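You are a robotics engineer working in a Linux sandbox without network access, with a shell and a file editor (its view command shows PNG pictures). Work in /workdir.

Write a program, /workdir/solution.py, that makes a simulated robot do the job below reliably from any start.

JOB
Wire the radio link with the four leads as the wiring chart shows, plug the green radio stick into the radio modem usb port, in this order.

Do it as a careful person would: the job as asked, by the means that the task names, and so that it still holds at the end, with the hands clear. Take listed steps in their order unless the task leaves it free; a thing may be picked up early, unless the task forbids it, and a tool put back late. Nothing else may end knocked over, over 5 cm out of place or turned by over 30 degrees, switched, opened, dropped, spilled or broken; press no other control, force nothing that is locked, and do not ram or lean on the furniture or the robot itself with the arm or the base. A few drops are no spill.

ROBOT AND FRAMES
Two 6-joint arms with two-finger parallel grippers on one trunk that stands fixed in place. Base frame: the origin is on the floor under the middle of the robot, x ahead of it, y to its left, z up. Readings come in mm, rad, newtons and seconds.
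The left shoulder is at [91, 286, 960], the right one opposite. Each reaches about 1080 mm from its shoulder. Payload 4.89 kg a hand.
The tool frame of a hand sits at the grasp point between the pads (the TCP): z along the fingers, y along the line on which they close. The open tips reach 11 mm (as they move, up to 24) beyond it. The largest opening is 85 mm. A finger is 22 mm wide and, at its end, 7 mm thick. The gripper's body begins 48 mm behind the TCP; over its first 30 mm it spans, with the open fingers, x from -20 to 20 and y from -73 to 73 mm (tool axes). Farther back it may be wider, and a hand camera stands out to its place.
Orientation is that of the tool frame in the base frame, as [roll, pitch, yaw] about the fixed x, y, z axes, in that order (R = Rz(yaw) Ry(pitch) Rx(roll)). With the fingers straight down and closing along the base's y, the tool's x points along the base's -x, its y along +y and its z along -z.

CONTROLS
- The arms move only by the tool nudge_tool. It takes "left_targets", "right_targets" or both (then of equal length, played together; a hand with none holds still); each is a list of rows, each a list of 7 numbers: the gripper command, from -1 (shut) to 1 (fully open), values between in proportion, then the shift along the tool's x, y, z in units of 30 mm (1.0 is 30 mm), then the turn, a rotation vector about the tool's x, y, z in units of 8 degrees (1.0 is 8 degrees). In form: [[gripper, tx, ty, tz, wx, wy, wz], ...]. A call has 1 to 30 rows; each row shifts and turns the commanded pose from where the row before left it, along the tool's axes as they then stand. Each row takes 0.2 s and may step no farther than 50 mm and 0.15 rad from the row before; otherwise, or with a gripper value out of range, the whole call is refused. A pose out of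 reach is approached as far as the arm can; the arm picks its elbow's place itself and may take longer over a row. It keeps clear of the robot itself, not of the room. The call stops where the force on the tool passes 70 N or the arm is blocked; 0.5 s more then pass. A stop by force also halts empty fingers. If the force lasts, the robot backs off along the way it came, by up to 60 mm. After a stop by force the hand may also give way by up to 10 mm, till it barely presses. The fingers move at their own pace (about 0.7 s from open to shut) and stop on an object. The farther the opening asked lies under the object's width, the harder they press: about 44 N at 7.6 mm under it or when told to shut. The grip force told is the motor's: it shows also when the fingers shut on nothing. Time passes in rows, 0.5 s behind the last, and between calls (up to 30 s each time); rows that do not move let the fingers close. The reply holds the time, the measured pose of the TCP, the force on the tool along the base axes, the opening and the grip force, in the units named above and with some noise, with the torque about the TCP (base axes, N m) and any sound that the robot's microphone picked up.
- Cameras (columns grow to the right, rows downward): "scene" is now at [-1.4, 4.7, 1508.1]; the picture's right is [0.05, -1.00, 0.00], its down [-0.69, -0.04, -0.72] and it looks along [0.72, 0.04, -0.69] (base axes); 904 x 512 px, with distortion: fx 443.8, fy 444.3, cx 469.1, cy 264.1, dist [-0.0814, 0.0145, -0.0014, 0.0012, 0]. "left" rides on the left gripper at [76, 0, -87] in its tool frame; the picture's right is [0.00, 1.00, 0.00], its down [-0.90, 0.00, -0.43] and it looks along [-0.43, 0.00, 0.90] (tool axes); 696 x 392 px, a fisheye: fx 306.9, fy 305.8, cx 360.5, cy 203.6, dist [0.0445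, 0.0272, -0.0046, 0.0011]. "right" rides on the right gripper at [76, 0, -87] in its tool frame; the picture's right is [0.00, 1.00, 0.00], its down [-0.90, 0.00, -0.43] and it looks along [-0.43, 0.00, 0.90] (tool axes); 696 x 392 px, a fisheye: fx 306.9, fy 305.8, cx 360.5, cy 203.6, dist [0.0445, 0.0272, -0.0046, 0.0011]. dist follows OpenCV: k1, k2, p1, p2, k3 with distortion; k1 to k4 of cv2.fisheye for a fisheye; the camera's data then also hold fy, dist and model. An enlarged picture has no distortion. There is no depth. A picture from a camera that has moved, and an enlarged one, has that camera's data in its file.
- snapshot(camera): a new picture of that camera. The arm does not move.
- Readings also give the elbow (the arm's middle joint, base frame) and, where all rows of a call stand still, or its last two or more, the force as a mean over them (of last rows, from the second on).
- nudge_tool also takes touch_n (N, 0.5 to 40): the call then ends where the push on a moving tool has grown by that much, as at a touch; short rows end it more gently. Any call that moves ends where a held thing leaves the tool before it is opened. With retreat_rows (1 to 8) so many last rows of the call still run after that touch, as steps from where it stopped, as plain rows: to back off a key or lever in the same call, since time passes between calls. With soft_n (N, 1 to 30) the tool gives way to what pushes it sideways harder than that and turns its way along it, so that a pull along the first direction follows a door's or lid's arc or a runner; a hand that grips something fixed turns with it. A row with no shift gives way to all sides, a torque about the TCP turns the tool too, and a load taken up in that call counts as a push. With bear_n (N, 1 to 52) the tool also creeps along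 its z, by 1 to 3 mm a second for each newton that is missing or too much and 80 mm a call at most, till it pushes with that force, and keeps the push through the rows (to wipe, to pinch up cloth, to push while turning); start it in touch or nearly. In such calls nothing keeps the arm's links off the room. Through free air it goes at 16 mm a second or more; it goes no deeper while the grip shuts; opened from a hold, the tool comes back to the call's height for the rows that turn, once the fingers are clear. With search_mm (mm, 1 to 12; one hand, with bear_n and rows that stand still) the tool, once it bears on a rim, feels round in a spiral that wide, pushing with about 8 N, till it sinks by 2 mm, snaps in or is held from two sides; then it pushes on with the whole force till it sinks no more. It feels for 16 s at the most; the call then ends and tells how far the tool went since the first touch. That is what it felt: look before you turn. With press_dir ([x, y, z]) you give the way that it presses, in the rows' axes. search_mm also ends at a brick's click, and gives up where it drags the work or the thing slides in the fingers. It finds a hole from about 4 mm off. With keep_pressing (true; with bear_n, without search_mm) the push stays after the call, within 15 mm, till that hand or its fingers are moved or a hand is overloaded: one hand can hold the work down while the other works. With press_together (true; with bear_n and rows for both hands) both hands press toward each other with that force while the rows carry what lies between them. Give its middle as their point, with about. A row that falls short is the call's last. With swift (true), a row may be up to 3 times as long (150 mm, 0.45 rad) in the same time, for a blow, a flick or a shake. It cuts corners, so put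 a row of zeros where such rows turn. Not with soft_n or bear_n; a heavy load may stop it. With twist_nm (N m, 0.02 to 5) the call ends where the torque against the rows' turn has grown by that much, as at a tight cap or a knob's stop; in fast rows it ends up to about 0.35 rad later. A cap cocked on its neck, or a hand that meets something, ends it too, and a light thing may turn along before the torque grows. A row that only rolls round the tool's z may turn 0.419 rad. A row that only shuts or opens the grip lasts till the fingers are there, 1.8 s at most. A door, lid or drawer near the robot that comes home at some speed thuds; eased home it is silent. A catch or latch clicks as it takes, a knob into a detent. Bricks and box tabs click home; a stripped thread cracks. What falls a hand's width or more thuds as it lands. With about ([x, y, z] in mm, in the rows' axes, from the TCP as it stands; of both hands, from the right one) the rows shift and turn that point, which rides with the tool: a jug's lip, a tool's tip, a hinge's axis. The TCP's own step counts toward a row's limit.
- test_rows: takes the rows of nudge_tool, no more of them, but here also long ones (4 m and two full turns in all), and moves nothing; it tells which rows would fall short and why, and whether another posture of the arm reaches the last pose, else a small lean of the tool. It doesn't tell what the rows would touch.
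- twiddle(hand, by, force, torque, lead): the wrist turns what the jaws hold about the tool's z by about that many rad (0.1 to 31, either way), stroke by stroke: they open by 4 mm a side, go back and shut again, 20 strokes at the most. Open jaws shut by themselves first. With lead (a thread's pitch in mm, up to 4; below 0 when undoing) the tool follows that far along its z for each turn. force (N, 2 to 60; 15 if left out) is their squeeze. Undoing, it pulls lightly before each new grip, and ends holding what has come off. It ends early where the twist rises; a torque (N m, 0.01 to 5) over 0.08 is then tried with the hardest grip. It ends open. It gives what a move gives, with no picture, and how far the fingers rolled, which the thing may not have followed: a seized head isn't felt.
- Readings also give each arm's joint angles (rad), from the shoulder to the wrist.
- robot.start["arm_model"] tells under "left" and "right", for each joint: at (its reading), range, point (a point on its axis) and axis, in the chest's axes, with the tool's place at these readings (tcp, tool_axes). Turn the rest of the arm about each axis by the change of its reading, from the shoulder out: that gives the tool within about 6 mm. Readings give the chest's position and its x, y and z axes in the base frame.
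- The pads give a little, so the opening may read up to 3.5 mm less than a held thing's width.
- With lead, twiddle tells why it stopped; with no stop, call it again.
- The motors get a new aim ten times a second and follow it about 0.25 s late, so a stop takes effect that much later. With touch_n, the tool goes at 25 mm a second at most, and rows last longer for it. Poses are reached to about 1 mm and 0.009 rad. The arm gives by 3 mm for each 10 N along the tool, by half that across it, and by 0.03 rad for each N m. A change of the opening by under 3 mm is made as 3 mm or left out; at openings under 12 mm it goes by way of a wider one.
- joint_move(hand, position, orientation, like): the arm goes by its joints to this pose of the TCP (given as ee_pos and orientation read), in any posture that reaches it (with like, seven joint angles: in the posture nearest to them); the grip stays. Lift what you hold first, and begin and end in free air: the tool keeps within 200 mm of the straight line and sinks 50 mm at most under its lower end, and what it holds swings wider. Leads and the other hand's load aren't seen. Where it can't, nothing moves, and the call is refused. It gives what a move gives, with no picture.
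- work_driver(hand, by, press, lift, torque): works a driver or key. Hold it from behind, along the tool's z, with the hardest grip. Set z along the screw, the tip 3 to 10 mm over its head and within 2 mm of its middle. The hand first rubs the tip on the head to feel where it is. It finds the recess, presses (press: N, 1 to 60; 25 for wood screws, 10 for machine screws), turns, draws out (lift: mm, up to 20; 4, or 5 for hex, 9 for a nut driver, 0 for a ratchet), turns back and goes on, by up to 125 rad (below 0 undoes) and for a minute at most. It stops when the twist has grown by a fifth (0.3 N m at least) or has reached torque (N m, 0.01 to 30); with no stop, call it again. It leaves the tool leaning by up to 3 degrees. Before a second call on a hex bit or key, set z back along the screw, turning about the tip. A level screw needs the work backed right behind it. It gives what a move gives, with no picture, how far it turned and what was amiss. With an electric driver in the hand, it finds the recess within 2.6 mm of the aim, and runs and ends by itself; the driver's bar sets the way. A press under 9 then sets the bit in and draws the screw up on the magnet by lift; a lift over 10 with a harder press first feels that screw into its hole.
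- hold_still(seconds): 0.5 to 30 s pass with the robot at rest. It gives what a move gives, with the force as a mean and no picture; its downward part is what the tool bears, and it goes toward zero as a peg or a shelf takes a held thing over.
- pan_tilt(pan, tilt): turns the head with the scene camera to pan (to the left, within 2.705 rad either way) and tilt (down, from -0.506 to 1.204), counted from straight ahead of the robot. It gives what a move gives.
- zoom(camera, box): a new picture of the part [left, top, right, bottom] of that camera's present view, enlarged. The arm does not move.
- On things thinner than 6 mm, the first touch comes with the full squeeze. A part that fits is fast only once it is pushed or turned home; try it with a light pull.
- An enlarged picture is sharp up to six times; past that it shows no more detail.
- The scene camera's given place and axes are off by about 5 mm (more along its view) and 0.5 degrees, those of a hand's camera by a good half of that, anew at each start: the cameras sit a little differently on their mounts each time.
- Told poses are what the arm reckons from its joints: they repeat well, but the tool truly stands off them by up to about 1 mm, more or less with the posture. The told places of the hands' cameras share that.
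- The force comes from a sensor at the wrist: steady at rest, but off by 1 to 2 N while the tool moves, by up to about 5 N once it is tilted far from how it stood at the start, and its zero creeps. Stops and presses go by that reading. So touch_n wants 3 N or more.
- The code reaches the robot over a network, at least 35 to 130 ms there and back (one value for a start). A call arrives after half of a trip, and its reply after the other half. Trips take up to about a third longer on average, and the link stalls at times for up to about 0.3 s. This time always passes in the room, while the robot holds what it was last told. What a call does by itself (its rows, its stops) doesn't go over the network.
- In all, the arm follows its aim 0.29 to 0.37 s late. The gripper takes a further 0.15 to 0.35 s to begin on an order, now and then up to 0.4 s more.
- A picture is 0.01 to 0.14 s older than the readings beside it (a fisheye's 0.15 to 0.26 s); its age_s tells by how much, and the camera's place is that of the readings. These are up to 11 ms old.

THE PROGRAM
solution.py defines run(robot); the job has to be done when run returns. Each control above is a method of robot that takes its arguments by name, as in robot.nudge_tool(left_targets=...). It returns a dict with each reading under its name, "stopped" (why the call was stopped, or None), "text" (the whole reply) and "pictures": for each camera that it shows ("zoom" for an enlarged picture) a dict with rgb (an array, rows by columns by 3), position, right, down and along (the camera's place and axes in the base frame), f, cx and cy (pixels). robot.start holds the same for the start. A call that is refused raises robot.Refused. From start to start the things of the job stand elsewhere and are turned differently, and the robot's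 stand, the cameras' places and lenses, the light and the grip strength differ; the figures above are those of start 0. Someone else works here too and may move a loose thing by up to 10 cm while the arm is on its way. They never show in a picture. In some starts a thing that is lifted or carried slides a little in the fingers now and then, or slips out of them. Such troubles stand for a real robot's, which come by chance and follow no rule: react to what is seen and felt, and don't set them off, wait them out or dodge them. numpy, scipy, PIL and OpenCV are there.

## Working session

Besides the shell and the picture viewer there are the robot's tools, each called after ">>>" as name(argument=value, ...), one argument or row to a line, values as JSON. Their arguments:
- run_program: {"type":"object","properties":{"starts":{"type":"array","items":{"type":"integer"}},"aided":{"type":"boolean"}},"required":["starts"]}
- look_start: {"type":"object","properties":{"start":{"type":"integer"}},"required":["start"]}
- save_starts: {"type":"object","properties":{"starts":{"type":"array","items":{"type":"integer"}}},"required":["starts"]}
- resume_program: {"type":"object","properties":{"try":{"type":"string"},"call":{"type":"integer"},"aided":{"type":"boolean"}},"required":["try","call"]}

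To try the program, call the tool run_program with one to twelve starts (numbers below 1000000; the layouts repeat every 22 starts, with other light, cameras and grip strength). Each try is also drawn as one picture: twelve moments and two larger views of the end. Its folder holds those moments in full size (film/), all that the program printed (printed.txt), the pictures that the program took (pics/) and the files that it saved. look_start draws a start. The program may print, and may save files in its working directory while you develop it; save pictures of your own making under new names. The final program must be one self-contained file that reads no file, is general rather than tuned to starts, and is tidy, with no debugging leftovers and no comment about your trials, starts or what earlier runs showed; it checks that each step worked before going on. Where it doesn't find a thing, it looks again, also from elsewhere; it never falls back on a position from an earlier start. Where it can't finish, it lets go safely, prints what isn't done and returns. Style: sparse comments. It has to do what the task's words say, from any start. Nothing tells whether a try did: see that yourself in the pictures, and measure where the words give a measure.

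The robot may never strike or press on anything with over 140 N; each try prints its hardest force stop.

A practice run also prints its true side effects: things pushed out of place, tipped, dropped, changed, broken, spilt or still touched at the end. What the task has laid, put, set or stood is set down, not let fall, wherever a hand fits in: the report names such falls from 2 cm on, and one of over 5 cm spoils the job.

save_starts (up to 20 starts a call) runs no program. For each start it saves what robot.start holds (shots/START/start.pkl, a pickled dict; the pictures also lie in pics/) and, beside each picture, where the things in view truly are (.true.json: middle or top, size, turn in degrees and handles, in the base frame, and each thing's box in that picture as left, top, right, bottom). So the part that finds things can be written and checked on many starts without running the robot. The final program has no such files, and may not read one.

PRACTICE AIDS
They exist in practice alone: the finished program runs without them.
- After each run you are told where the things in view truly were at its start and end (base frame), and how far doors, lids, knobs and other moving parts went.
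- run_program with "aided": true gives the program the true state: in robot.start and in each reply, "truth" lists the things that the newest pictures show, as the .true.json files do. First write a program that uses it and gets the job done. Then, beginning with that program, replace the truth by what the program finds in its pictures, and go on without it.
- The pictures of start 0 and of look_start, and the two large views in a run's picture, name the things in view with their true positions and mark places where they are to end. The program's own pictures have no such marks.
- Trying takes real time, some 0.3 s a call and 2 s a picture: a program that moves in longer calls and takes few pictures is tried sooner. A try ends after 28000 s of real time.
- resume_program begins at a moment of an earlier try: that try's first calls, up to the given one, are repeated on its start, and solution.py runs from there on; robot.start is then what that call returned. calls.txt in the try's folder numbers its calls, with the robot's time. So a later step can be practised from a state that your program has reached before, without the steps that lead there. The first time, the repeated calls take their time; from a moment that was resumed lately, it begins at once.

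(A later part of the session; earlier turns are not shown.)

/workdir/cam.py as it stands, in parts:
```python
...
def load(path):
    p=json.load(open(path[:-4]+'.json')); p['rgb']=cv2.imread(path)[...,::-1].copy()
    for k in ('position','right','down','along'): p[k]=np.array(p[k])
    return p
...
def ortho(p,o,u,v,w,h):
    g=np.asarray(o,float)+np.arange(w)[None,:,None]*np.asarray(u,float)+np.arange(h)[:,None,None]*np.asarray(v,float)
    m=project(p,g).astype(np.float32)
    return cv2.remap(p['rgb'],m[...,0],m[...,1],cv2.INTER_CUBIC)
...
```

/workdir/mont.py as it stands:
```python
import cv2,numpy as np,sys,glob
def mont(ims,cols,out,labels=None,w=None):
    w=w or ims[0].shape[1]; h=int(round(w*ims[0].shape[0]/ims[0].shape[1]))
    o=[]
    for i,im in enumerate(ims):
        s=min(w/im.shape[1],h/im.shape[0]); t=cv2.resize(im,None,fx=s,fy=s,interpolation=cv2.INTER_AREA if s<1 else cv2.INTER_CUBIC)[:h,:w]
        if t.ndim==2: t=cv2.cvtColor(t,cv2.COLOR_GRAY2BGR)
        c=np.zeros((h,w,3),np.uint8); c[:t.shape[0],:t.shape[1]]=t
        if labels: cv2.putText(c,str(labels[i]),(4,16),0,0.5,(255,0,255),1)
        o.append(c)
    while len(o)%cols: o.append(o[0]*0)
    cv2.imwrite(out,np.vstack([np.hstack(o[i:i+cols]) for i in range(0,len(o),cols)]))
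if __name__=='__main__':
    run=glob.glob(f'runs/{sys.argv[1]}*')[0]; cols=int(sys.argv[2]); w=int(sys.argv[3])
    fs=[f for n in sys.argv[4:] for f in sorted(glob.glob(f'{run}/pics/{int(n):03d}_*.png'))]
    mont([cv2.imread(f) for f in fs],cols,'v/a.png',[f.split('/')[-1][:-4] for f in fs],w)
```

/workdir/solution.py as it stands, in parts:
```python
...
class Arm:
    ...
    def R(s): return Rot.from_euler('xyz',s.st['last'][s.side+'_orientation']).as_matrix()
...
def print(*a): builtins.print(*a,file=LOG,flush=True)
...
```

>>> run_program(
  starts=[7],
  aided=true,
)

```text
start 7: the program ran to its end; ended at 66 s after 38 calls; force stops 0; side effects: none; picture: runs/005_start7/film.png
truly, at the start (base frame, mm): blue network lead middle [719.0, 354.0, 743.0]; blue network plug middle [815.0, 423.0, 747.0], turned -81.0 degrees; blue network plug middle [832.0, 320.0, 747.0], turned -81.0 degrees; red trigger lead middle [716.0, 227.0, 743.0]; red trigger plug middle [831.0, 259.0, 747.0], turned -100.0 degrees; red trigger plug middle [812.0, 156.0, 747.0], turned -100.0 degrees; black power lead middle [701.0, 38.0, 743.0]; black power plug middle [818.0, 47.0, 747.0], turned -112.0 degrees; black power plug middle [779.0, -50.0, 747.0], turned -112.0 degrees; yellow network lead middle [690.0, -214.0, 743.0]; yellow network plug middle [765.0, -122.0, 747.0], turned -65.0 degrees; yellow network plug middle [809.0, -217.0, 747.0], turned -65.0 degrees; green radio stick middle [876.0, 482.0, 748.0], turned -96.0 degrees; yellow cleaning cloth middle [819.0, 708.0, 851.0], its own corners [[948.0, 849.0, 851.0], [688.0, 839.0, 851.0], [695.0, 576.0, 851.0], [954.0, 586.0, 852.0]], 100% lying open
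truly, at the end (base frame, mm): blue network lead middle [747.0, 107.0, 756.0]; blue network plug middle [777.0, 257.0, 751.0], turned -28.0 degrees; blue network plug middle [880.0, 42.0, 781.0], turned -90.0 degrees; red trigger lead middle [716.0, 211.0, 743.0]; red trigger plug middle [832.0, 234.0, 747.0], turned -91.0 degrees; red trigger plug middle [812.0, 157.0, 747.0], turned -100.0 degrees; black power lead middle [701.0, 38.0, 743.0]; black power plug middle [818.0, 47.0, 747.0], turned -112.0 degrees; black power plug middle [779.0, -50.0, 747.0], turned -112.0 degrees; yellow network lead middle [690.0, -214.0, 743.0]; yellow network plug middle [765.0, -122.0, 747.0], turned -65.0 degrees; yellow network plug middle [809.0, -217.0, 747.0], turned -65.0 degrees; green radio stick middle [876.0, 482.0, 748.0], turned -96.0 degrees; radio modem usb port middle [901.0, 227.0, 780.0], turned -90.0 degrees
```

```bash
cd /workdir; cut -c1-420 runs/005*/log.txt | sed "s/'size': \[[^]]*\], //; s/'name': //"; ls runs/005*/pics | grep png | tr '\n' ' '
```

```text
go 2.4 [ 450 -400 1100] [449.5, -399.4, 1100.1] [3.14, 0.004, 3.14] F [0.4, 1.0, -0.9] [-0.15, 0.08, -0.01] gap 85.1 0.0 None []
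    {'blue network lead', 'centre': [719.0, 354.0, 743.0], 'corners': [[676.0, 308.0, 742.0], [807.0, 316.0, 747.0], [790.0, 419.0, 747.0], [676.0, 395.0, 742.0]], 'top_z': 747.0}
    {'blue network plug', 'centre': [815.0, 423.0, 747.0], 'yaw': -81.0, 'tilt': 90, 'foot_top_z': [740.0, 755.0]}
    {'blue network plug', 'centre': [832.0, 320.0, 747.0], 'yaw': -81.0, 'tilt': 90, 'foot_top_z': [740.0, 755.0]}
go 4.9 [832. 320. 847.] [831.7, 319.8, 846.4] [-3.14, 0.0, -2.985] F [-0.4, 0.4, -0.5] [-0.07, -0.05, 0.03] gap 36.3 0.0 None []
go 6.3 [832.  320.  765.5] [832.5, 320.0, 766.2] [-3.14, 0.002, -2.985] F [-0.3, 0.4, -0.1] [-0.06, -0.03, 0.0] gap 36.3 0.2 None []
grip 8.3 None [832.5, 320.1, 766.0] [-3.14, 0.002, -2.985] F [-0.3, 0.2, -0.2] [-0.05, -0.04, -0.01] gap 16.1 36.8 None []
go 9.5 [832.5 320.1 836. ] [832.3, 320.1, 835.6] [-3.14, 0.002, -2.985] F [-0.5, 0.5, 0.2] [-0.08, -0.08, 0.01] gap 16.1 36.6 None []
    {'blue network lead', 'centre': [722.0, 352.0, 768.0], 'corners': [[685.0, 306.0, 771.0], [807.0, 316.0, 818.0], [790.0, 419.0, 748.0], [678.0, 389.0, 743.0]], 'top_z': 818.0}
    {'blue network plug', 'centre': [815.0, 423.0, 748.0], 'yaw': -81.0, 'tilt': 90, 'foot_top_z': [740.0, 756.0]}
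    {'blue network plug', 'centre': [832.0, 320.0, 818.0], 'yaw': -81.0, 'tilt': 90, 'foot_top_z': [810.0, 825.0]}
go 10.9 [830.  320.1 835. ] [830.1, 320.5, 835.4] [3.138, -0.002, -3.14] F [-0.3, 0.0, -0.5] [0.0, -0.03, 0.01] gap 16.1 37.1 None []
go 15.7 [830 -69 835] [831.7, -69.4, 834.9] [3.138, -0.002, -3.14] F [-0.1, 0.3, 0.3] [-0.02, -0.02, -0.01] gap 16.1 36.9 None []
go 16.7 [859.5 -69.  798. ] [840.5, -68.9, 819.8] [-3.136, -0.001, -3.14] F [-0.2, 0.3, -0.4] [-0.02, -0.03, 0.0] gap 16.1 36.7 None []
    {'blue network lead', 'centre': [756.0, 64.0, 761.0], 'corners': [[786.0, -61.0, 792.0], [815.0, -69.0, 799.0], [767.0, 228.0, 751.0], [767.0, 228.0, 751.0]], 'top_z': 799.0}
    {'blue network plug', 'centre': [771.0, 253.0, 750.0], 'yaw': -9.0, 'tilt': 90, 'foot_top_z': [740.0, 761.0]}
    {'blue network plug', 'centre': [840.0, -69.0, 801.0], 'yaw': -90.0, 'tilt': 94, 'foot_top_z': [791.0, 810.0]}
search 29.8 None [842.6, -67.8, 819.9] [-3.137, 0.007, -3.14] F [-0.3, 0.5, 0.0] [-0.03, -0.02, -0.05] gap 16.1 36.8 None []
    {'blue network lead', 'centre': [757.0, 64.0, 760.0], 'corners': [[788.0, -60.0, 791.0], [817.0, -68.0, 799.0], [767.0, 228.0, 751.0], [767.0, 228.0, 751.0]], 'top_z': 799.0}
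    {'blue network plug', 'centre': [771.0, 253.0, 750.0], 'yaw': -9.0, 'tilt': 90, 'foot_top_z': [740.0, 761.0]}
    {'blue network plug', 'centre': [842.0, -68.0, 801.0], 'yaw': -90.0, 'tilt': 95, 'foot_top_z': [791.0, 810.0]}
still 31.6 None [842.6, -67.8, 819.9] [-3.137, 0.007, -3.14] F [-0.4, 0.3, 0.7] [-0.01, -0.04, -0.04] gap 16.1 36.8 None []
grip 33.2 None [842.6, -67.8, 819.8] [-3.137, 0.007, -3.14] F [-0.3, 0.0, 0.8] [0.01, -0.02, -0.02] gap 27.9 0.0 None []
go 34.2 [837.6 -67.8 909.8] [841.7, -68.1, 829.8] [-3.137, 0.009, -3.14] F [0.0, -0.2, -0.2] [0.0, 0.0, -0.02] gap 27.9 0.0 None []
go 36.3 [741.7  81.9 929.8] [741.5, 82.7, 930.1] [-3.14, 0.0, -3.14] F [-0.8, 0.2, -0.4] [0.0, -0.08, -0.01] gap 27.9 0.0 None []
    {'blue network lead', 'centre': [754.0, 78.0, 746.0], 'corners': [[833.0, -40.0, 747.0], [838.0, -42.0, 748.0], [768.0, 230.0, 752.0], [768.0, 230.0, 752.0]], 'top_z': 752.0}
    {'blue network plug', 'centre': [774.0, 255.0, 750.0], 'yaw': -11.0, 'tilt': 86, 'foot_top_z': [739.0, 762.0]}
    {'blue network plug', 'centre': [860.0, -55.0, 747.0], 'yaw': -121.0, 'tilt': 90, 'foot_top_z': [740.0, 755.0]}
go 38.4 [860. -55. 847.] [849.6, -44.4, 853.0] [3.141, 0.002, 2.641] F [-0.2, 0.2, 0.5] [-0.02, 0.0, -0.01] gap 35.6 0.0 None []
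go 39.8 [860.  -55.  765.5] [856.4, -52.7, 774.8] [3.137, 0.007, 2.604] F [0.3, -0.2, 0.8] [0.03, 0.04, 0.0] gap 35.6 0.1 None []
grip 41.4 None [856.5, -52.6, 774.7] [-3.138, 0.011, 2.604] F [0.7, 0.0, 0.7] [-0.02, 0.09, -0.01] gap 16.1 36.5 None []
go 42.4 [856.5 -52.6 844.7] [855.3, -51.8, 798.2] [-3.138, 0.012, 2.604] F [-0.8, 0.5, 0.3] [-0.06, -0.11, -0.01] gap 16.1 36.3 None []
    {'blue network lead', 'centre': [754.0, 79.0, 753.0], 'corners': [[837.0, -41.0, 772.0], [837.0, -41.0, 772.0], [768.0, 230.0, 752.0], [768.0, 230.0, 752.0]], 'top_z': 772.0}
    {'blue network plug', 'centre': [774.0, 255.0, 750.0], 'yaw': -11.0, 'tilt': 86, 'foot_top_z': [739.0, 762.0]}
    {'blue network plug', 'centre': [859.0, -54.0, 772.0], 'yaw': -121.0, 'tilt': 90, 'foot_top_z': [764.0, 779.0]}
go 44.3 [830.  -51.8 835. ] [830.2, -52.6, 835.4] [3.14, 0.0, 3.14] F [-0.3, 0.0, 0.0] [0.04, -0.05, -0.01] gap 16.1 37.0 None []
go 46.1 [830  42 835] [829.5, 42.0, 834.2] [3.14, 0.0, 3.14] F [-0.1, 0.2, 0.3] [-0.03, -0.01, -0.01] gap 16.1 37.0 None []
go 47.3 [859.5  44.  799.5] [858.9, 44.3, 800.1] [3.14, 0.0, 3.14] F [0.1, 0.1, 0.2] [-0.02, 0.01, 0.0] gap 16.1 36.5 None []
    {'blue network lead', 'centre': [737.0, 109.0, 754.0], 'corners': [[713.0, 52.0, 752.0], [838.0, 45.0, 774.0], [764.0, 234.0, 752.0], [694.0, 149.0, 745.0]], 'top_z': 774.0}
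    {'blue network plug', 'centre': [776.0, 257.0, 751.0], 'yaw': -26.0, 'tilt': 86, 'foot_top_z': [739.0, 762.0]}
    {'blue network plug', 'centre': [863.0, 45.0, 773.0], 'yaw': -90.0, 'tilt': 90, 'foot_top_z': [766.0, 781.0]}
search 58.5 None [878.3, 41.3, 807.7] [3.136, -0.079, -3.138] F [-5.2, 0.5, 0.6] [-0.04, -0.1, 0.0] gap 16.1 37.4 stopped in row 3 (left hand): it sank and bears again, or is held from two sides; the commanded pose is now the measured one ['the left tool went since the first touch: [15.0, -2.9, 7.8]', 'heard: snap', 'stopped in row 3 (left hand): it sank and bears again, or is held from two sides; the commanded pose 
    {'blue network lead', 'centre': [748.0, 107.0, 757.0], 'corners': [[731.0, 50.0, 756.0], [855.0, 42.0, 783.0], [764.0, 235.0, 752.0], [699.0, 145.0, 744.0]], 'top_z': 783.0}
    {'blue network plug', 'centre': [777.0, 257.0, 751.0], 'yaw': -28.0, 'tilt': 86, 'foot_top_z': [739.0, 762.0]}
    {'blue network plug', 'centre': [880.0, 42.0, 781.0], 'yaw': -90.0, 'tilt': 87, 'foot_top_z': [772.0, 790.0]}
still 60.1 None [878.3, 41.3, 807.7] [3.134, -0.077, -3.138] F [-4.9, 0.2, 0.4] [0.02, -0.15, 0.0] gap 16.1 37.2 None []
grip 61.9 None [878.3, 41.3, 807.7] [3.134, -0.079, -3.138] F [-0.8, -0.6, 0.2] [0.11, -0.11, 0.0] gap 27.9 0.1 None []
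go 63.5 [873.3  41.3 897.7] [873.7, 41.3, 896.2] [-3.138, -0.002, -3.138] F [-0.3, -0.1, -0.3] [0.0, -0.04, -0.03] gap 27.9 0.1 None []
go 65.5 [773.7 191.3 996.2] [773.9, 191.5, 996.6] [3.141, 0.002, 3.137] F [-0.2, 0.0, 0.3] [0.02, -0.04, -0.01] gap 27.9 0.0 None []
    {'blue network plug', 'centre': [777.0, 257.0, 751.0], 'yaw': -28.0, 'tilt': 86, 'foot_top_z': [739.0, 762.0]}
    {'blue network plug', 'centre': [880.0, 42.0, 781.0], 'yaw': -90.0, 'tilt': 88, 'foot_top_z': [772.0, 789.0]}
    {'red trigger plug', 'centre': [832.0, 234.0, 747.0], 'yaw': -91.0, 'tilt': 90, 'foot_top_z': [740.0, 755.0]}
    {'red trigger plug', 'centre': [812.0, 157.0, 747.0], 'yaw': -100.0, 'tilt': 90, 'foot_top_z': [740.0, 755.0]}
    {'black power plug', 'centre': [818.0, 47.0, 747.0], 'yaw': -112.0, 'tilt': 90, 'foot_top_z': [740.0, 755.0]}
    {'black power plug', 'centre': [779.0, -50.0, 747.0], 'yaw': -112.0, 'tilt': 90, 'foot_top_z': [740.0, 755.0]}
    {'yellow network plug', 'centre': [765.0, -122.0, 747.0], 'yaw': -65.0, 'tilt': 90, 'foot_top_z': [740.0, 755.0]}
    {'yellow network plug', 'centre': [809.0, -217.0, 747.0], 'yaw': -65.0, 'tilt': 90, 'foot_top_z': [740.0, 755.0]}
000_left.png 000_right.png 000_scene.png 002_zoom.png 008_zoom.png 013_zoom.png 014_zoom.png 017_zoom.png 018_zoom.png 024_zoom.png 030_zoom.png 035_zoom.png 036_zoom.png 039_zoom.png 040_zoom.png 046_zoom.png 
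```

```bash
cd /workdir; python3 mont.py 005 2 700 14 24 36 46; cp v/a.png v/b.png;  python3 mont.py 005 2 500 35 39
```

```text
(no output)
```

View /workdir/v/b.png

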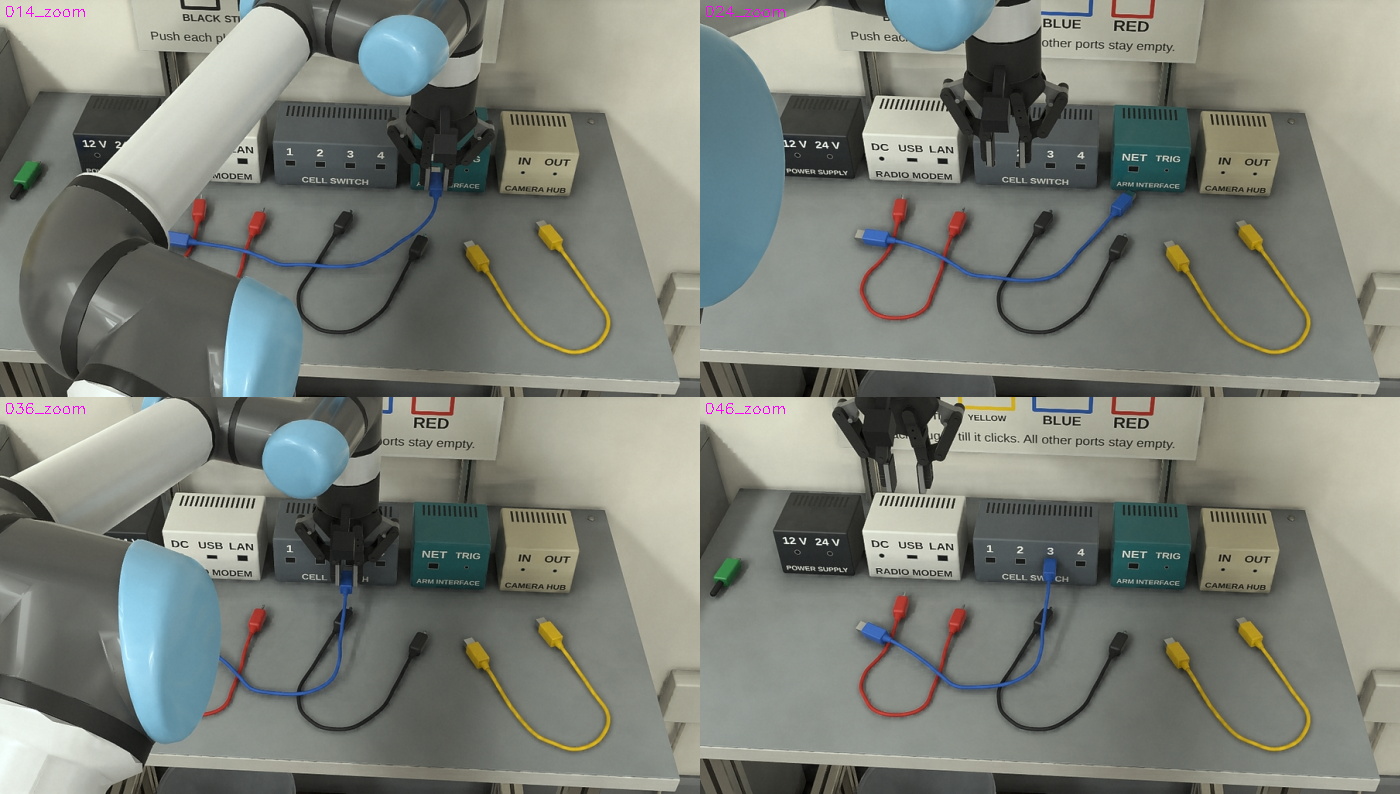

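View /workdir/v/a.png

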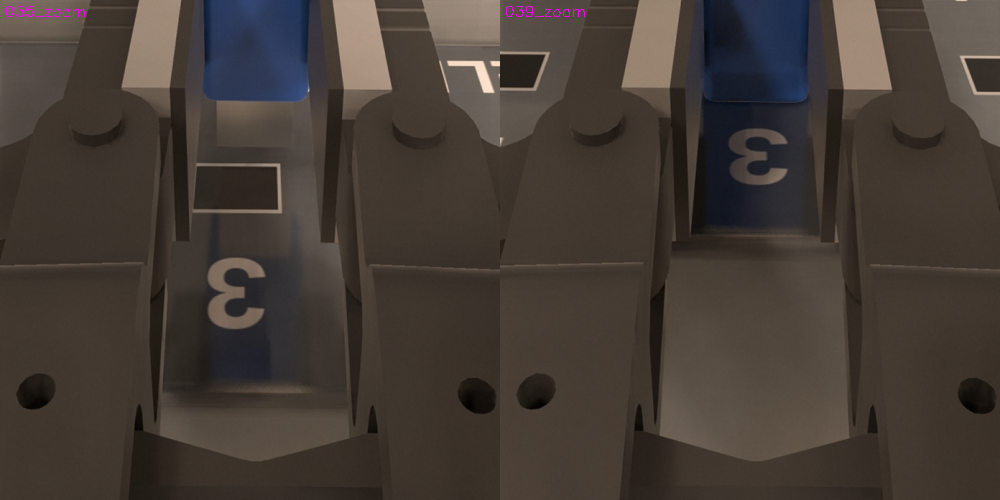

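```bash
cd /workdir
python3 -c "
from cam import *
rows=[]
for n in (0,2,3,4,5,6,8,10,11,12,13,14,15,16,17,19,21):
    p=load(f'shots/{n}/pics/000_scene.png')
    im=ortho(p,[895,480,820],[0,-1,0],[0,0,-1],800,90)
    for y in (383,227,42,-69,-190): cv2.line(im,(480-y,0),(480-y,8),(255,0,0))
    cv2.putText(im,str(n),(0,18),0,0.6,(255,0,0))
    rows.append(im)
rows.append(im*0)
cv2.imwrite('v/a.png',np.hstack([np.vstack(rows[:9]),np.vstack(rows[9:])])[...,::-1])
"
```

```text
(no output)
```

View /workdir/v/a.png

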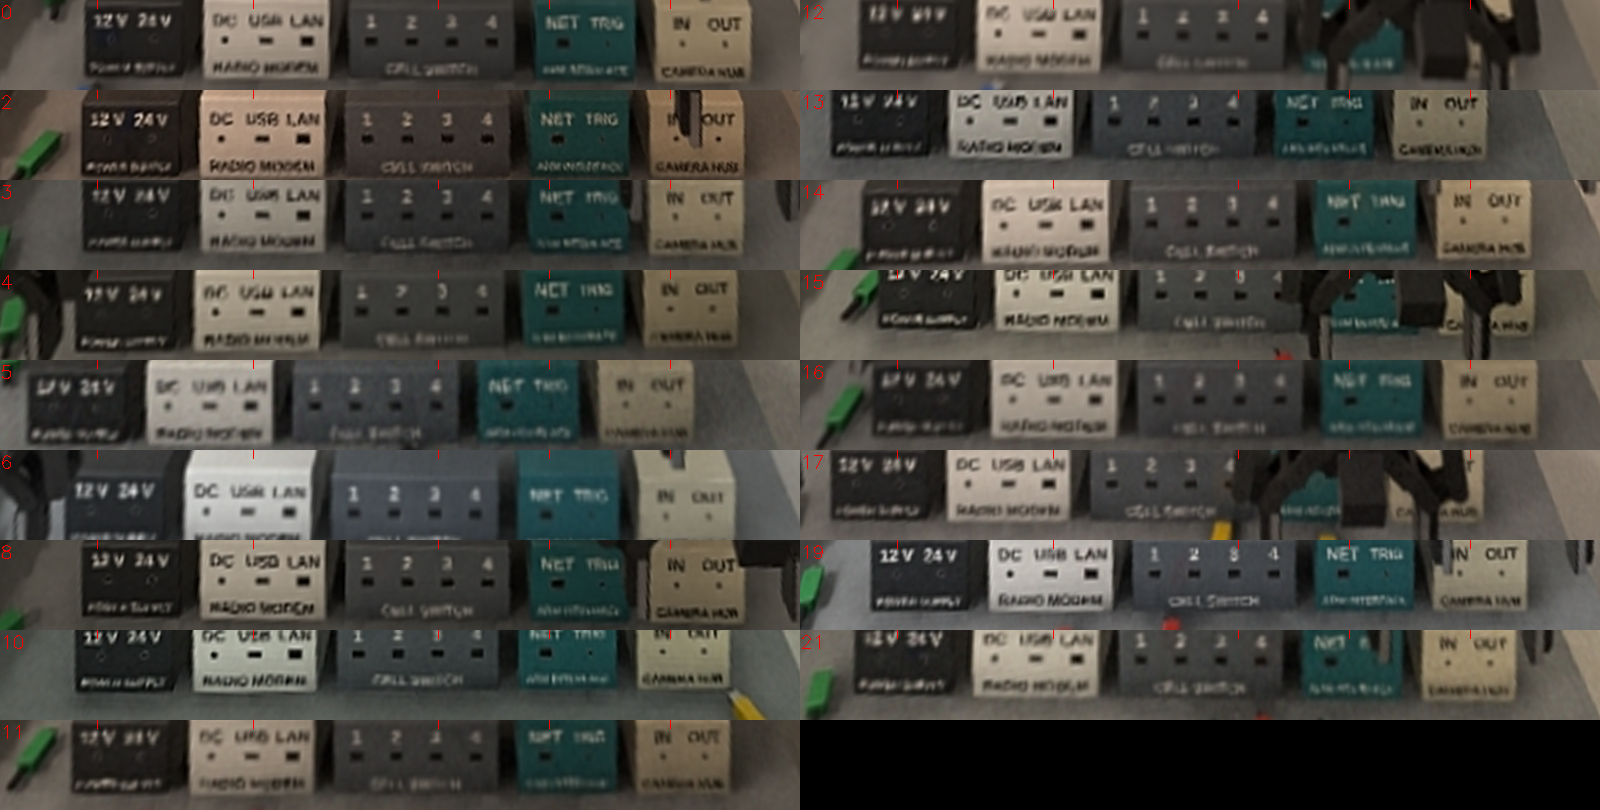

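```bash
cd /workdir
cat > src/a_geom.py <<'E'
"""Wire the radio link as its chart shows, then plug in the radio stick."""
import heapq
import itertools

import cv2
import numpy as np
from scipy import ndimage, optimize
from scipy.spatial.transform import Rotation

UP = np.array([0.0, 0.0, 1.0])


class Trouble(Exception):
    """A step did not work out."""


def unit(heading):
    return np.array([np.cos(heading), np.sin(heading), 0.0])


def wrap(angle):
    return (angle + np.pi) % (2 * np.pi) - np.pi


def rot(vector):
    return cv2.Rodrigues(np.asarray(vector, float))[0]


def rotvec(matrix):
    return Rotation.from_matrix(matrix).as_rotvec()


class Pose:
    def __init__(self, p, R=np.eye(3)):
        self.p, self.R = np.array(p, float), R

    @staticmethod
    def level(p, heading):
        return Pose(p, rot(UP * heading))

    @property
    def heading(self):
        return np.arctan2(self.R[1, 0], self.R[0, 0])

    def __call__(self, points):
        return np.asarray(points, float) @ self.R.T + self.p

    def __mul__(self, other):
        return Pose(self(other.p), self.R @ other.R)

    def inv(self):
        return Pose(-self.R.T @ self.p, self.R.T)

    def shifted(self, by):
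        return Pose(self.p + by, self.R)

    def varied(self, six):
        return self * Pose(six[:3], rot(six[3:]))


class View:
    """A picture with its camera; mount corrects the camera's told place."""

    def __init__(self, picture, mount=np.zeros(6)):
        self.rgb = np.asarray(picture["rgb"])
        u, _, v = np.linalg.svd(np.column_stack([picture[k] for k in ("right", "down", "along")]))
        self.told = Pose(picture["position"], u @ v)
        self.pose = self.told.varied(mount)
        self.focal = np.array([picture["f"], picture.get("fy", picture["f"])])
        self.centre = np.array([picture["cx"], picture["cy"]])
        self.model = picture.get("model")
        self.dist = picture.get("dist")

    def project(self, points, pose=None):
        x, y, z = np.moveaxis((pose or self.pose).inv()(points), -1, 0)
        if self.model == "fisheye":
            r = np.hypot(x, y) + 1e-9
            t = np.arctan2(r, z)
            s = t * np.polyval([*self.dist[3::-1], 1], t * t) / r
            a, b = x * s, y * s
        else:
            z = np.maximum(z, 1e-3)
            a, b = np.clip(x / z, -9, 9), np.clip(y / z, -9, 9)
            if self.model:
                k1, k2, p1, p2, k3 = self.dist
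                r2 = np.minimum(a * a + b * b, 2.5)
                s = np.polyval([k3, k2, k1, 1], r2)
                a, b = (a * s + 2 * p1 * a * b + p2 * (r2 + 2 * a * a),
                        b * s + 2 * p2 * a * b + p1 * (r2 + 2 * b * b))
        return np.stack([a, b], -1) * self.focal + self.centre

    def inside(self, pixels, margin=1):
        size = np.array(self.rgb.shape[1::-1])
        return ((pixels >= margin) & (pixels < size - 1 - margin)).all(-1)

    def sample(self, points, image=None):
        """Values of the picture at a 2-d array of points, and which of them it shows."""
        uv = self.project(points).astype(np.float32)
        image = self.rgb if image is None else image
        values = cv2.remap(image, uv[..., 0], uv[..., 1], cv2.INTER_LINEAR, borderMode=cv2.BORDER_REPLICATE)
        return values, self.inside(uv)


def grid(xs, ys, zs):
    return np.squeeze(np.stack(np.meshgrid(xs, ys, zs, indexing="ij"), -1)).astype(float)


def log_colour(rgb, blur):
    return np.log(cv2.GaussianBlur(rgb.astype(np.float32), (0, 0), blur) + 8)

E
cat > src/b_bench.py <<'E'

# The bench frame: x into the devices (their faces at 0), y to the left, z up from the bench top.
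DEVICE_DEPTH, DEVICE_HEIGHT, PORT_HEIGHT = 100.0, 76.0, 40.0
DEVICES = (  # middle, width, colour, ports from left to right
    (361.0, 100.0, (45, 45, 47), (("12V", "barrel", 22), ("24V", "barrel", -22))),
    (227.0, 126.0, (225, 225, 220), (("DC", "barrel", 41), ("USB", "usb", 0), ("LAN", "network", -41))),
    (62.0, 164.0, (92, 97, 106), (("1", "network", 60), ("2", "network", 20),
                                  ("3", "network", -20), ("4", "network", -60))),
    (-91.0, 100.0, (35, 115, 120), (("NET", "network", 22), ("TRIG", "jack", -22))),
    (-210.0, 100.0, (215, 205, 168), (("IN", "jack", 21), ("OUT", "jack", -21))),
)
PORTS = {name: (np.array([0.0, middle + y, PORT_HEIGHT]), kind, colour)
         for middle, _, colour, ports in DEVICES for name, kind, y in ports}
MOUTHS = {"network": (13.0, 9.0), "usb": (13.0, 5.4), "barrel": (6.5,), "jack": (4.5,)}
USUAL_BENCH_HEIGHT = 740.0


def guess_benches(view, count=4):
    """Places where the picture shows the colours of the row of devices, the best first."""
    cell, reach = 6.0, 70
    xs, ys = np.arange(-220, 1750, cell), np.arange(-1200, 1200, cell)
    image = log_colour(view.rgb, 1.5)
    layers = []
    for x, z in ((0.0, 26.0), (28.0, DEVICE_HEIGHT)):
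        values, seen = view.sample(grid(xs, ys, USUAL_BENCH_HEIGHT + z), image)
        spots = [(x, middle + width * k, colour) for middle, width, colour, _ in DEVICES for k in (-0.36, 0, 0.36)]
        layers.append((np.where(seen[..., None], values, 0), spots))
    found = []
    for heading in np.radians(np.arange(-80, 81, 2.5)):
        score = 0
        for values, spots in layers:
            errors = []
            for x, y, colour in spots:
                i, j = np.round(Pose.level([0, 0, 0], heading)([x, y, 0])[:2] / cell).astype(int) + reach
                errors.append(values[i:i + len(xs) - 2 * reach, j:j + len(ys) - 2 * reach]
                              - np.log(np.float32(colour) + 8))
            errors = np.array(errors)
            errors -= np.sort(errors, axis=0)[5:-5].mean(0)
            grey = errors.mean(-1)
            miss = (grey / 0.3) ** 2 + ((errors - grey[..., None]) ** 2).sum(-1) / 0.1 ** 2
            score = score + (1 / (1 + miss)).mean(0) / 2
        i, j = np.unravel_index(score.argmax(), score.shape)
        found.append((score[i, j], xs[i + reach], ys[j + reach], heading))
    best = []
    for score, x, y, heading in sorted(found, reverse=True):
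        if all(abs(heading - b.heading) > 0.06 for b in best):
            best.append(Pose.level([x, y, USUAL_BENCH_HEIGHT], heading))
            trace("guess", round(score, 2), x, y, round(np.degrees(heading), 1))
        if len(best) == count:
            break
    return best


def port_pattern(name, cell, blur):
    _, kind, colour = PORTS[name]
    mouth = np.array(MOUTHS[kind]) / 2
    y, z = np.meshgrid(np.arange(-round(11 / cell), round(11 / cell) + 1) * cell,
                       np.arange(-round(8 / cell), round(8 / cell) + 1) * cell)
    out = np.hypot(y, z) - mouth[0] if len(mouth) == 1 else np.maximum(abs(y) - mouth[0], abs(z) - mouth[1])
    hole, ring = np.clip(0.5 - out / cell, 0, 1), np.clip(0.5 - (out - 0.7) / cell, 0, 1)
    pattern = 28 * hole + 165 * (ring - hole) + np.mean(colour) * (1 - ring)
    return cv2.GaussianBlur(pattern.astype(np.float32), (0, 0), blur / cell)


def port_match(view, bench, name, reach, cell):
    """How well the port's pattern fits at each shift on its face."""
    middle = PORTS[name][0]
    away = np.linalg.norm(bench(middle) - view.pose.p)
    pattern = port_pattern(name, cell, max(0.25, 0.7 * away / view.focal[0]))
    n = round(reach / cell)
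    rows, columns = (np.arange(-n - k // 2, n + k // 2 + 1) * cell for k in pattern.shape)
    points = np.swapaxes(grid(0, middle[1] + columns, middle[2] + rows), 0, 1)
    face, seen = view.sample(bench(points), view.rgb.mean(-1, dtype=np.float32))
    match = cv2.matchTemplate(face, pattern, cv2.TM_CCOEFF_NORMED)
    hidden = cv2.matchTemplate(np.float32(~seen), np.ones_like(pattern), cv2.TM_CCORR) > 0.5
    return np.where(hidden, 0, match)


def find_ports(view, bench, reach, names=PORTS):
    """Pixels of the ports that are seen within reach (mm) of where the bench puts them."""
    shift, near = np.zeros(3), min(reach, 5.0)
    if reach > near:
        total = sum(np.maximum(port_match(view, bench, name, reach, 0.5), 0) ** 2 for name in names)
        total = ndimage.gaussian_filter(ndimage.maximum_filter(total, 5), 2)
        i, j = np.unravel_index(total.argmax(), total.shape)
        shift = bench.R @ (np.array([0, j, i]) - np.array([0, 1, 1]) * (len(total) // 2)) * 0.5
    bench, cell, pixels = bench.shifted(shift), 0.25, {}
    for name in names:
        match = port_match(view, bench, name, near, cell)
        i, j = np.unravel_index(match.argmax(), match.shape)
        if match[i, j] > 0.7 and 0 < min(i, j) and max(i, j) < len(match) - 1:
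            fine = [(a - c) / (2 * (a - 2 * b + c) - 1e-9) for a, b, c in (match[i, j - 1:j + 2], match[i - 1:i + 2, j])]
            offset = np.array([0, j + fine[0] - len(match) // 2, i + fine[1] - len(match) // 2]) * cell
            pixels[name] = view.project(bench(PORTS[name][0] + offset))
    return pixels


def fit_bench(bench, sightings, mounts):
    """Adjusts the bench and the cameras' mounts to sightings (camera, view, ports' pixels)."""
    cameras = sorted({camera for camera, _, _ in sightings})
    spread = np.concatenate([[200, 200, 30, 0.3]] + [[6] * 3 + [0.01] * 3 if c == "scene" else [3] * 3 + [0.005] * 3
                                                    for c in cameras])
    base = np.r_[bench.p, bench.heading, np.zeros(6 * len(cameras))]

    def misses(x):
        x = base + x * spread
        frame, out = Pose.level(x[:3], x[3]), []
        for camera, view, pixels in sightings:
            k = 4 + 6 * cameras.index(camera)
            points = frame([PORTS[name][0] for name in pixels])
            mm = np.linalg.norm(points - view.told.p, axis=1, keepdims=True) / view.focal[0]
            out.append((view.project(points, view.told.varied(x[k:k + 6])) - list(pixels.values())) * mm)
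        return np.concatenate(out).ravel()

    def cost(x):
        e = misses(x) / 0.3
        return np.r_[e / (1 + (e / 2) ** 2) ** 0.25, x]

    best = optimize.least_squares(cost, np.zeros(len(base))).x
    x = base + best * spread
    mounts = {**mounts, **{c: x[4 + 6 * k:10 + 6 * k] for k, c in enumerate(cameras)}}
    return Pose.level(x[:3], x[3]), mounts, np.sqrt(np.mean(misses(best) ** 2))

E
cat > build.sh <<'E'
#!/bin/bash
# usage: build.sh [main file]  -> solution.py (with tracing) and lib.py (for offline use)
cd /workdir
cat src/[a-w]_*.py > /tmp/body.py
cat /tmp/body.py src/z_trace.py > lib.py
cat /tmp/body.py src/z_trace.py $1 > solution.py
python3 -m py_compile solution.py
E
chmod +x build.sh
cat > src/z_trace.py <<'E'


import os as _os
_LOG = [None]
def _fmt(a):
    if isinstance(a, (float, np.floating)): return f"{a:.2f}"
    if isinstance(a, np.ndarray): return "[" + " ".join(f"{v:.1f}" for v in a.ravel()) + "]"
    return str(a)
def trace(*a):
    line = " ".join(map(_fmt, a))
    if _os.environ.get("OFFLINE"):
        if _os.environ["OFFLINE"] == "1": print(line)
        return
    if _LOG[0] is None: _LOG[0] = open("log.txt", "w")
    print(line, file=_LOG[0], flush=True)
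E
./build.sh; cat > t_guess.py <<'E'
import os,time; os.environ['OFFLINE']='0'
from lib import *
import lib,pickle
for i in range(22):
    s=pickle.load(open(f'shots/{i}/start.pkl','rb'))
    out=[]; lib.trace=lambda *a: out.append(' '.join(map(lib._fmt,a[1:])))
    t=time.time(); v=View(s['pictures']['scene']); b=guess_benches(v,3)
    print(i,out,round(time.time()-t,1))
E
python3 t_guess.py
```

```text
0 ['0.50 854.00 -18.00 -10.00', '0.47 950.00 -18.00 7.50', '0.46 854.00 -6.00 -15.00'] 5.8
1 ['0.47 662.00 78.00 -45.00', '0.47 662.00 54.00 -50.00', '0.44 626.00 102.00 -55.00'] 5.9
2 ['0.49 848.00 -12.00 -10.00', '0.45 848.00 0.00 -15.00', '0.41 1304.00 300.00 20.00'] 5.4
3 ['0.51 914.00 -18.00 2.50', '0.50 866.00 12.00 -10.00', '0.49 920.00 -12.00 -2.50'] 5.2
4 ['0.49 854.00 -6.00 -10.00', '0.48 962.00 -6.00 12.50', '0.45 854.00 0.00 -15.00'] 5.7
5 ['0.51 848.00 42.00 -10.00', '0.47 956.00 36.00 12.50', '0.46 848.00 48.00 -15.00'] 6.1
6 ['0.51 830.00 -6.00 -10.00', '0.47 830.00 6.00 -15.00', '0.43 926.00 0.00 10.00'] 6.2
7 ['0.53 848.00 6.00 -10.00', '0.47 848.00 12.00 -15.00', '0.47 950.00 6.00 10.00'] 5.8
8 ['0.50 848.00 0.00 -10.00', '0.49 884.00 -12.00 -5.00', '0.45 854.00 0.00 -15.00'] 5.9
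9 ['0.46 668.00 66.00 -45.00', '0.45 698.00 78.00 -50.00', '0.44 632.00 96.00 -55.00'] 5.9
10 ['0.53 878.00 -6.00 -10.00', '0.51 926.00 -6.00 2.50', '0.48 878.00 12.00 -15.00'] 6.5
11 ['0.46 854.00 6.00 -12.50', '0.44 866.00 -6.00 -7.50', '0.44 962.00 0.00 10.00'] 6.5
12 ['0.42 698.00 558.00 -52.50', '0.41 584.00 582.00 -67.50', '0.40 674.00 546.00 -47.50'] 6.6
13 ['0.50 866.00 48.00 -12.50', '0.47 866.00 36.00 -7.50', '0.44 938.00 42.00 5.00'] 6.6
14 ['0.49 854.00 6.00 -10.00', '0.49 902.00 0.00 2.50', '0.47 854.00 -6.00 -5.00'] 6.5
15 ['0.44 908.00 0.00 -5.00', '0.41 824.00 546.00 -57.50', '0.40 866.00 12.00 -17.50'] 6.3
16 ['0.53 860.00 -6.00 -10.00', '0.48 860.00 6.00 -15.00', '0.47 920.00 -6.00 2.50'] 6.3
17 ['0.42 1076.00 72.00 25.00', '0.40 896.00 48.00 -5.00', '0.39 596.00 588.00 -77.50'] 6.0
18 ['0.47 644.00 108.00 -55.00', '0.46 668.00 84.00 -45.00', '0.44 884.00 564.00 -7.50'] 6.2
19 ['0.50 866.00 0.00 -10.00', '0.44 962.00 0.00 10.00', '0.44 866.00 12.00 -15.00'] 6.3
20 ['0.46 644.00 72.00 -45.00', '0.45 614.00 102.00 -52.50', '0.42 596.00 -90.00 -80.00'] 6.3
21 ['0.54 920.00 18.00 0.00', '0.49 926.00 30.00 -5.00', '0.47 866.00 12.00 -10.00'] 6.2
```

```bash
cd /workdir; cat > t2.py <<'E'
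import os,time; os.environ['OFFLINE']='0'
from lib import *
import pickle
A=[]
for i in (2,3,4,7,11,14,16,19):
    s=pickle.load(open(f'shots/{i}/start.pkl','rb')); v=View(s['pictures']['scene'])
    b=Pose.level([895,0,740],0)
    px=find_ports(v,b,30)
    b2,m,e=fit_bench(b,[('scene',v,px)],{}) if len(px)>3 else (b,{'scene':np.zeros(6)},0)
    print(i,list(px),b2.p.round(),np.degrees(b2.heading).round(1),e)
    v=View(s['pictures']['scene'],m['scene']); im=log_colour(v.rgb,1.5)
    r=[v.sample(b2(np.array([[[x,d[0]+d[1]*k,z] for d in DEVICES] for k in (-.3,0,.3)])),im)[0].mean(0) for x,z in ((0,26),(28,76),(-40,0))]
    r=np.array(r); A.append(r-r[0,1]+np.log(230))
print((np.exp(np.median(A,0))-8).round()); print(np.std(A,0).round(2))
E
python3 t2.py
```

```text
2 ['24V', 'DC', 'USB', 'LAN', '1', '2', '3', '4', 'NET', 'OUT'] [899. -16. 731.] 0.6 0.4256375885280417
3 ['12V', '24V', 'DC', 'USB', 'LAN', '1', '2', '3', '4', 'NET', 'IN', 'OUT'] [901. -14. 739.] 0.2 0.3667810527095998
4 ['12V', '24V', 'DC', 'USB', 'LAN', '1', '2', '3', '4', 'NET', 'TRIG', 'IN', 'OUT'] [900.  -5. 736.] 0.7 0.4372945682925636
7 ['12V', '24V', 'DC', 'USB', 'LAN', '1', '2', '3', '4', 'NET', 'TRIG', 'IN', 'OUT'] [902.  -4. 732.] 0.8 0.4204268411176671
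11 ['12V', '24V', 'DC', 'USB', 'LAN', '1', '2', '3', '4', 'NET', 'IN', 'OUT'] [906.  -7. 736.] 0.9 0.28523129164301747
14 ['24V', 'DC', 'USB', 'LAN', '1', '2', '3', '4', 'NET', 'TRIG', 'IN', 'OUT'] [891.  -1. 741.] 1.3 0.40672301878958356
16 ['12V', '24V', 'DC', 'USB', 'LAN', '1', '2', '3', '4', 'NET', 'TRIG', 'IN', 'OUT'] [896.  -8. 739.] 0.4 0.466871106232898
19 ['12V', '24V', 'DC', 'USB', 'LAN', '1', '2', '3', '4', 'NET', 'TRIG'] [907.   3. 737.] 0.3 0.3398182800858465
[[[ 52.  54.  57.]
  [222. 222. 222.]
  [ 86.  92.  99.]
  [ 45.  94. 100.]
  [179. 172. 149.]]

 [[ 81.  80.  80.]
  [253. 250. 244.]
  [ 99. 103. 109.]
  [ 63. 104. 107.]
  [204. 191. 163.]]

 [[159. 163. 169.]
  [162. 160. 163.]
  [140. 132. 134.]
  [127. 131. 131.]
  [141. 140. 138.]]]
[[[0.04 0.04 0.05]
  [0.   0.   0.  ]
  [0.03 0.03 0.03]
  [0.05 0.04 0.04]
  [0.08 0.08 0.07]]

 [[0.04 0.04 0.04]
  [0.03 0.03 0.04]
  [0.03 0.04 0.04]
  [0.06 0.06 0.07]
  [0.2  0.2  0.18]]

 [[0.13 0.08 0.04]
  [0.05 0.06 0.06]
  [0.09 0.09 0.1 ]
  [0.07 0.05 0.08]
  [0.06 0.05 0.09]]]
```

```bash
cd /workdir; python3 - <<'E'
import re
s=open('src/b_bench.py').read()
s=s.replace("(45, 45, 47)","(52, 54, 57)").replace("(225, 225, 220)","(222, 222, 220)").replace("(92, 97, 106)","(86, 92, 99)").replace("(35, 115, 120)","(45, 94, 100)").replace("(215, 205, 168)","(180, 172, 149)")
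a=s.index("def guess_benches"); b=s.index("def port_pattern")
s=s[:a]+'''def guess_benches(view, count=8):
    """Places where the picture shows the colours of the row of devices, the best first."""
    cell, reach = 8.0, 53
    xs, ys = np.arange(-220, 1650, cell), np.arange(-1100, 1100, cell)
    image = log_colour(view.rgb, 1.5)
    spots = []
    for x, z, light in ((-25.0, 0.0, None), (0.0, 26.0, 0), (28.0, DEVICE_HEIGHT, 20)):
        values, seen = view.sample(grid(xs, ys, USUAL_BENCH_HEIGHT + z), image)
        values = np.where(seen[..., None], values, 0)
        for (middle, width, colour, _), k in itertools.product(DEVICES, (-0.36, 0.36)):
            colour = np.float32(BENCH_COLOUR) if light is None else np.float32(colour) + light
            spots.append((values, [x, middle + width * k, 0], np.log(colour + 8)))
    found = []
    for heading in np.radians(np.arange(-81, 82, 3)):
        errors = []
        for values, point, colour in spots:
            i, j = np.round(rot(UP * heading) @ point / cell).astype(int)[:2] + reach
            errors.append(values[i:i + len(xs) - 2 * reach, j:j + len(ys) - 2 * reach] - colour)
        errors = np.array(errors)
        errors -= np.sort(errors, axis=0)[10:-10].mean(0)
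        grey = errors.mean(-1)
        miss = (grey / 0.25) ** 2 + ((errors - grey[..., None]) ** 2).sum(-1) / 0.1 ** 2
        score = np.exp(-miss / 2).mean(0)
        i, j = np.unravel_index(score.argmax(), score.shape)
        found.append((score[i, j], xs[i + reach], ys[j + reach], heading))
    return [Pose.level([x, y, USUAL_BENCH_HEIGHT], heading) for _, x, y, heading in sorted(found)[:-count - 1:-1]]


def locate_bench(view):
    """The bench's frame and the scene camera's mount, or None."""
    for bench in guess_benches(view):
        for reach in (24, 8, 4):
            pixels = find_ports(view, bench, reach)
            if len(pixels) < 3:
                break
            bench, _, error = fit_bench(bench, [("scene", view, pixels)], None)
        trace("bench guess", bench.p, np.degrees(bench.heading), len(pixels))
        if len(pixels) >= 6 and error < 1.2:
            return bench
    return None


'''+s[b:]
s=s.replace("USUAL_BENCH_HEIGHT = 740.0","USUAL_BENCH_HEIGHT, BENCH_COLOUR = 740.0, (145, 145, 147)")
s=s.replace('''    cameras = sorted({camera for camera, _, _ in sightings})
    spread = np.concatenate([[200, 200, 30, 0.3]] + [[6] * 3 + [0.01] * 3 if c == "scene" else [3] * 3 + [0.005] * 3
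                                                    for c in cameras])
''','''    cameras = sorted({camera for camera, _, _ in sightings})
    doubt = {"scene": [6] * 3 + [0.01] * 3, "left": [3] * 3 + [0.005] * 3, "right": [3] * 3 + [0.005] * 3}
    spread = np.concatenate([[200, 200, 30, 0.3]] + [doubt[c] for c in cameras])
''').replace("def fit_bench(bench, sightings, mounts):","def fit_bench(bench, sightings):").replace("pixels)], None)","pixels)])")
s=s.replace("mounts = {**mounts, **{c: x[4 + 6 * k:10 + 6 * k] for k, c in enumerate(cameras)}}","mounts = {c: x[4 + 6 * k:10 + 6 * k] for k, c in enumerate(cameras)}")
s=s.replace('''"""The bench's frame and the scene camera's mount, or None."""''','''"""The bench's frame as the scene camera has it, or None."""''')
open('src/b_bench.py','w').write(s)
E
./build.sh; cat > t_guess.py <<'E'
import os,time; os.environ['OFFLINE']='0'
from lib import *
import lib,pickle
for i in range(22):
    s=pickle.load(open(f'shots/{i}/start.pkl','rb'))
    out=[]; lib.trace=lambda *a: out.append(' '.join(map(lib._fmt,a[1:])))
    t=time.time(); v=View(s['pictures']['scene']); b=locate_bench(v)
    print(i,b is not None,len(out),out[-1],round(time.time()-t,1))
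E
python3 t_guess.py
```

```text
0 False 8 [884.0 -28.0 740.0] 9.00 2 6.9
1 False 8 [628.0 84.0 740.0] -33.00 1 5.1
2 False 8 [897.8 -18.2 730.4] 0.87 0 6.0
3 False 8 [852.0 -4.0 740.0] -12.00 1 6.4
4 True 1 [900.5 -4.0 735.4] 0.60 12 2.9
5 True 1 [894.9 34.1 734.9] 1.00 7 3.0
6 False 8 [868.0 4.0 740.0] 12.00 1 5.9
7 False 8 [860.0 28.0 740.0] -15.00 2 6.2
8 False 8 [868.0 -28.0 740.0] 9.00 1 6.3
9 False 8 [636.0 76.0 740.0] -30.00 1 4.7
10 True 1 [912.4 -1.0 743.5] 0.84 13 2.6
11 False 8 [900.0 -12.0 740.0] 12.00 2 6.3
12 True 1 [897.3 17.5 742.0] -0.97 9 3.0
13 False 8 [900.0 36.0 740.0] 9.00 2 7.4
14 False 8 [892.3 1.3 741.2] 1.11 1 7.2
15 True 1 [902.7 -0.8 748.5] -0.68 8 3.0
16 True 1 [896.3 -14.2 740.4] 1.00 10 2.5
17 True 1 [906.2 49.5 737.0] -0.26 6 2.9
18 False 8 [628.0 84.0 740.0] -33.00 1 5.2
19 False 8 [892.0 4.0 740.0] 9.00 1 6.6
20 False 8 [588.0 124.0 740.0] -57.00 0 5.7
21 True 3 [897.7 6.5 748.0] 0.48 8 4.2
```

```bash
cd /workdir; cat > t2.py <<'E'
import os,time; os.environ['OFFLINE']='1'
from lib import *
import pickle
for i in (7,1):
    s=pickle.load(open(f'shots/{i}/start.pkl','rb')); v=View(s['pictures']['scene'])
    locate_bench(v)
E
python3 t2.py
```

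```text
bench guess [902.6 -1.6 731.1] 0.56 0
bench guess [901.7 -0.5 730.7] 0.48 0
bench guess [902.6 -1.6 731.2] 0.55 0
bench guess [902.5 -1.6 731.1] 0.56 0
bench guess [855.7 11.5 747.3] -8.74 2
bench guess [844.0 28.0 740.0] -12.00 2
bench guess [895.7 9.1 736.0] 6.16 3
bench guess [860.0 28.0 740.0] -15.00 2
bench guess [640.5 77.2 730.4] -45.44 1
bench guess [642.2 73.2 718.1] -45.15 0
bench guess [628.0 92.0 740.0] -51.00 1
bench guess [636.0 84.0 740.0] -42.00 2
bench guess [628.0 84.0 740.0] -39.00 1
bench guess [628.0 92.0 740.0] -36.00 1
bench guess [636.0 84.0 740.0] -54.00 1
bench guess [628.0 84.0 740.0] -33.00 1
```

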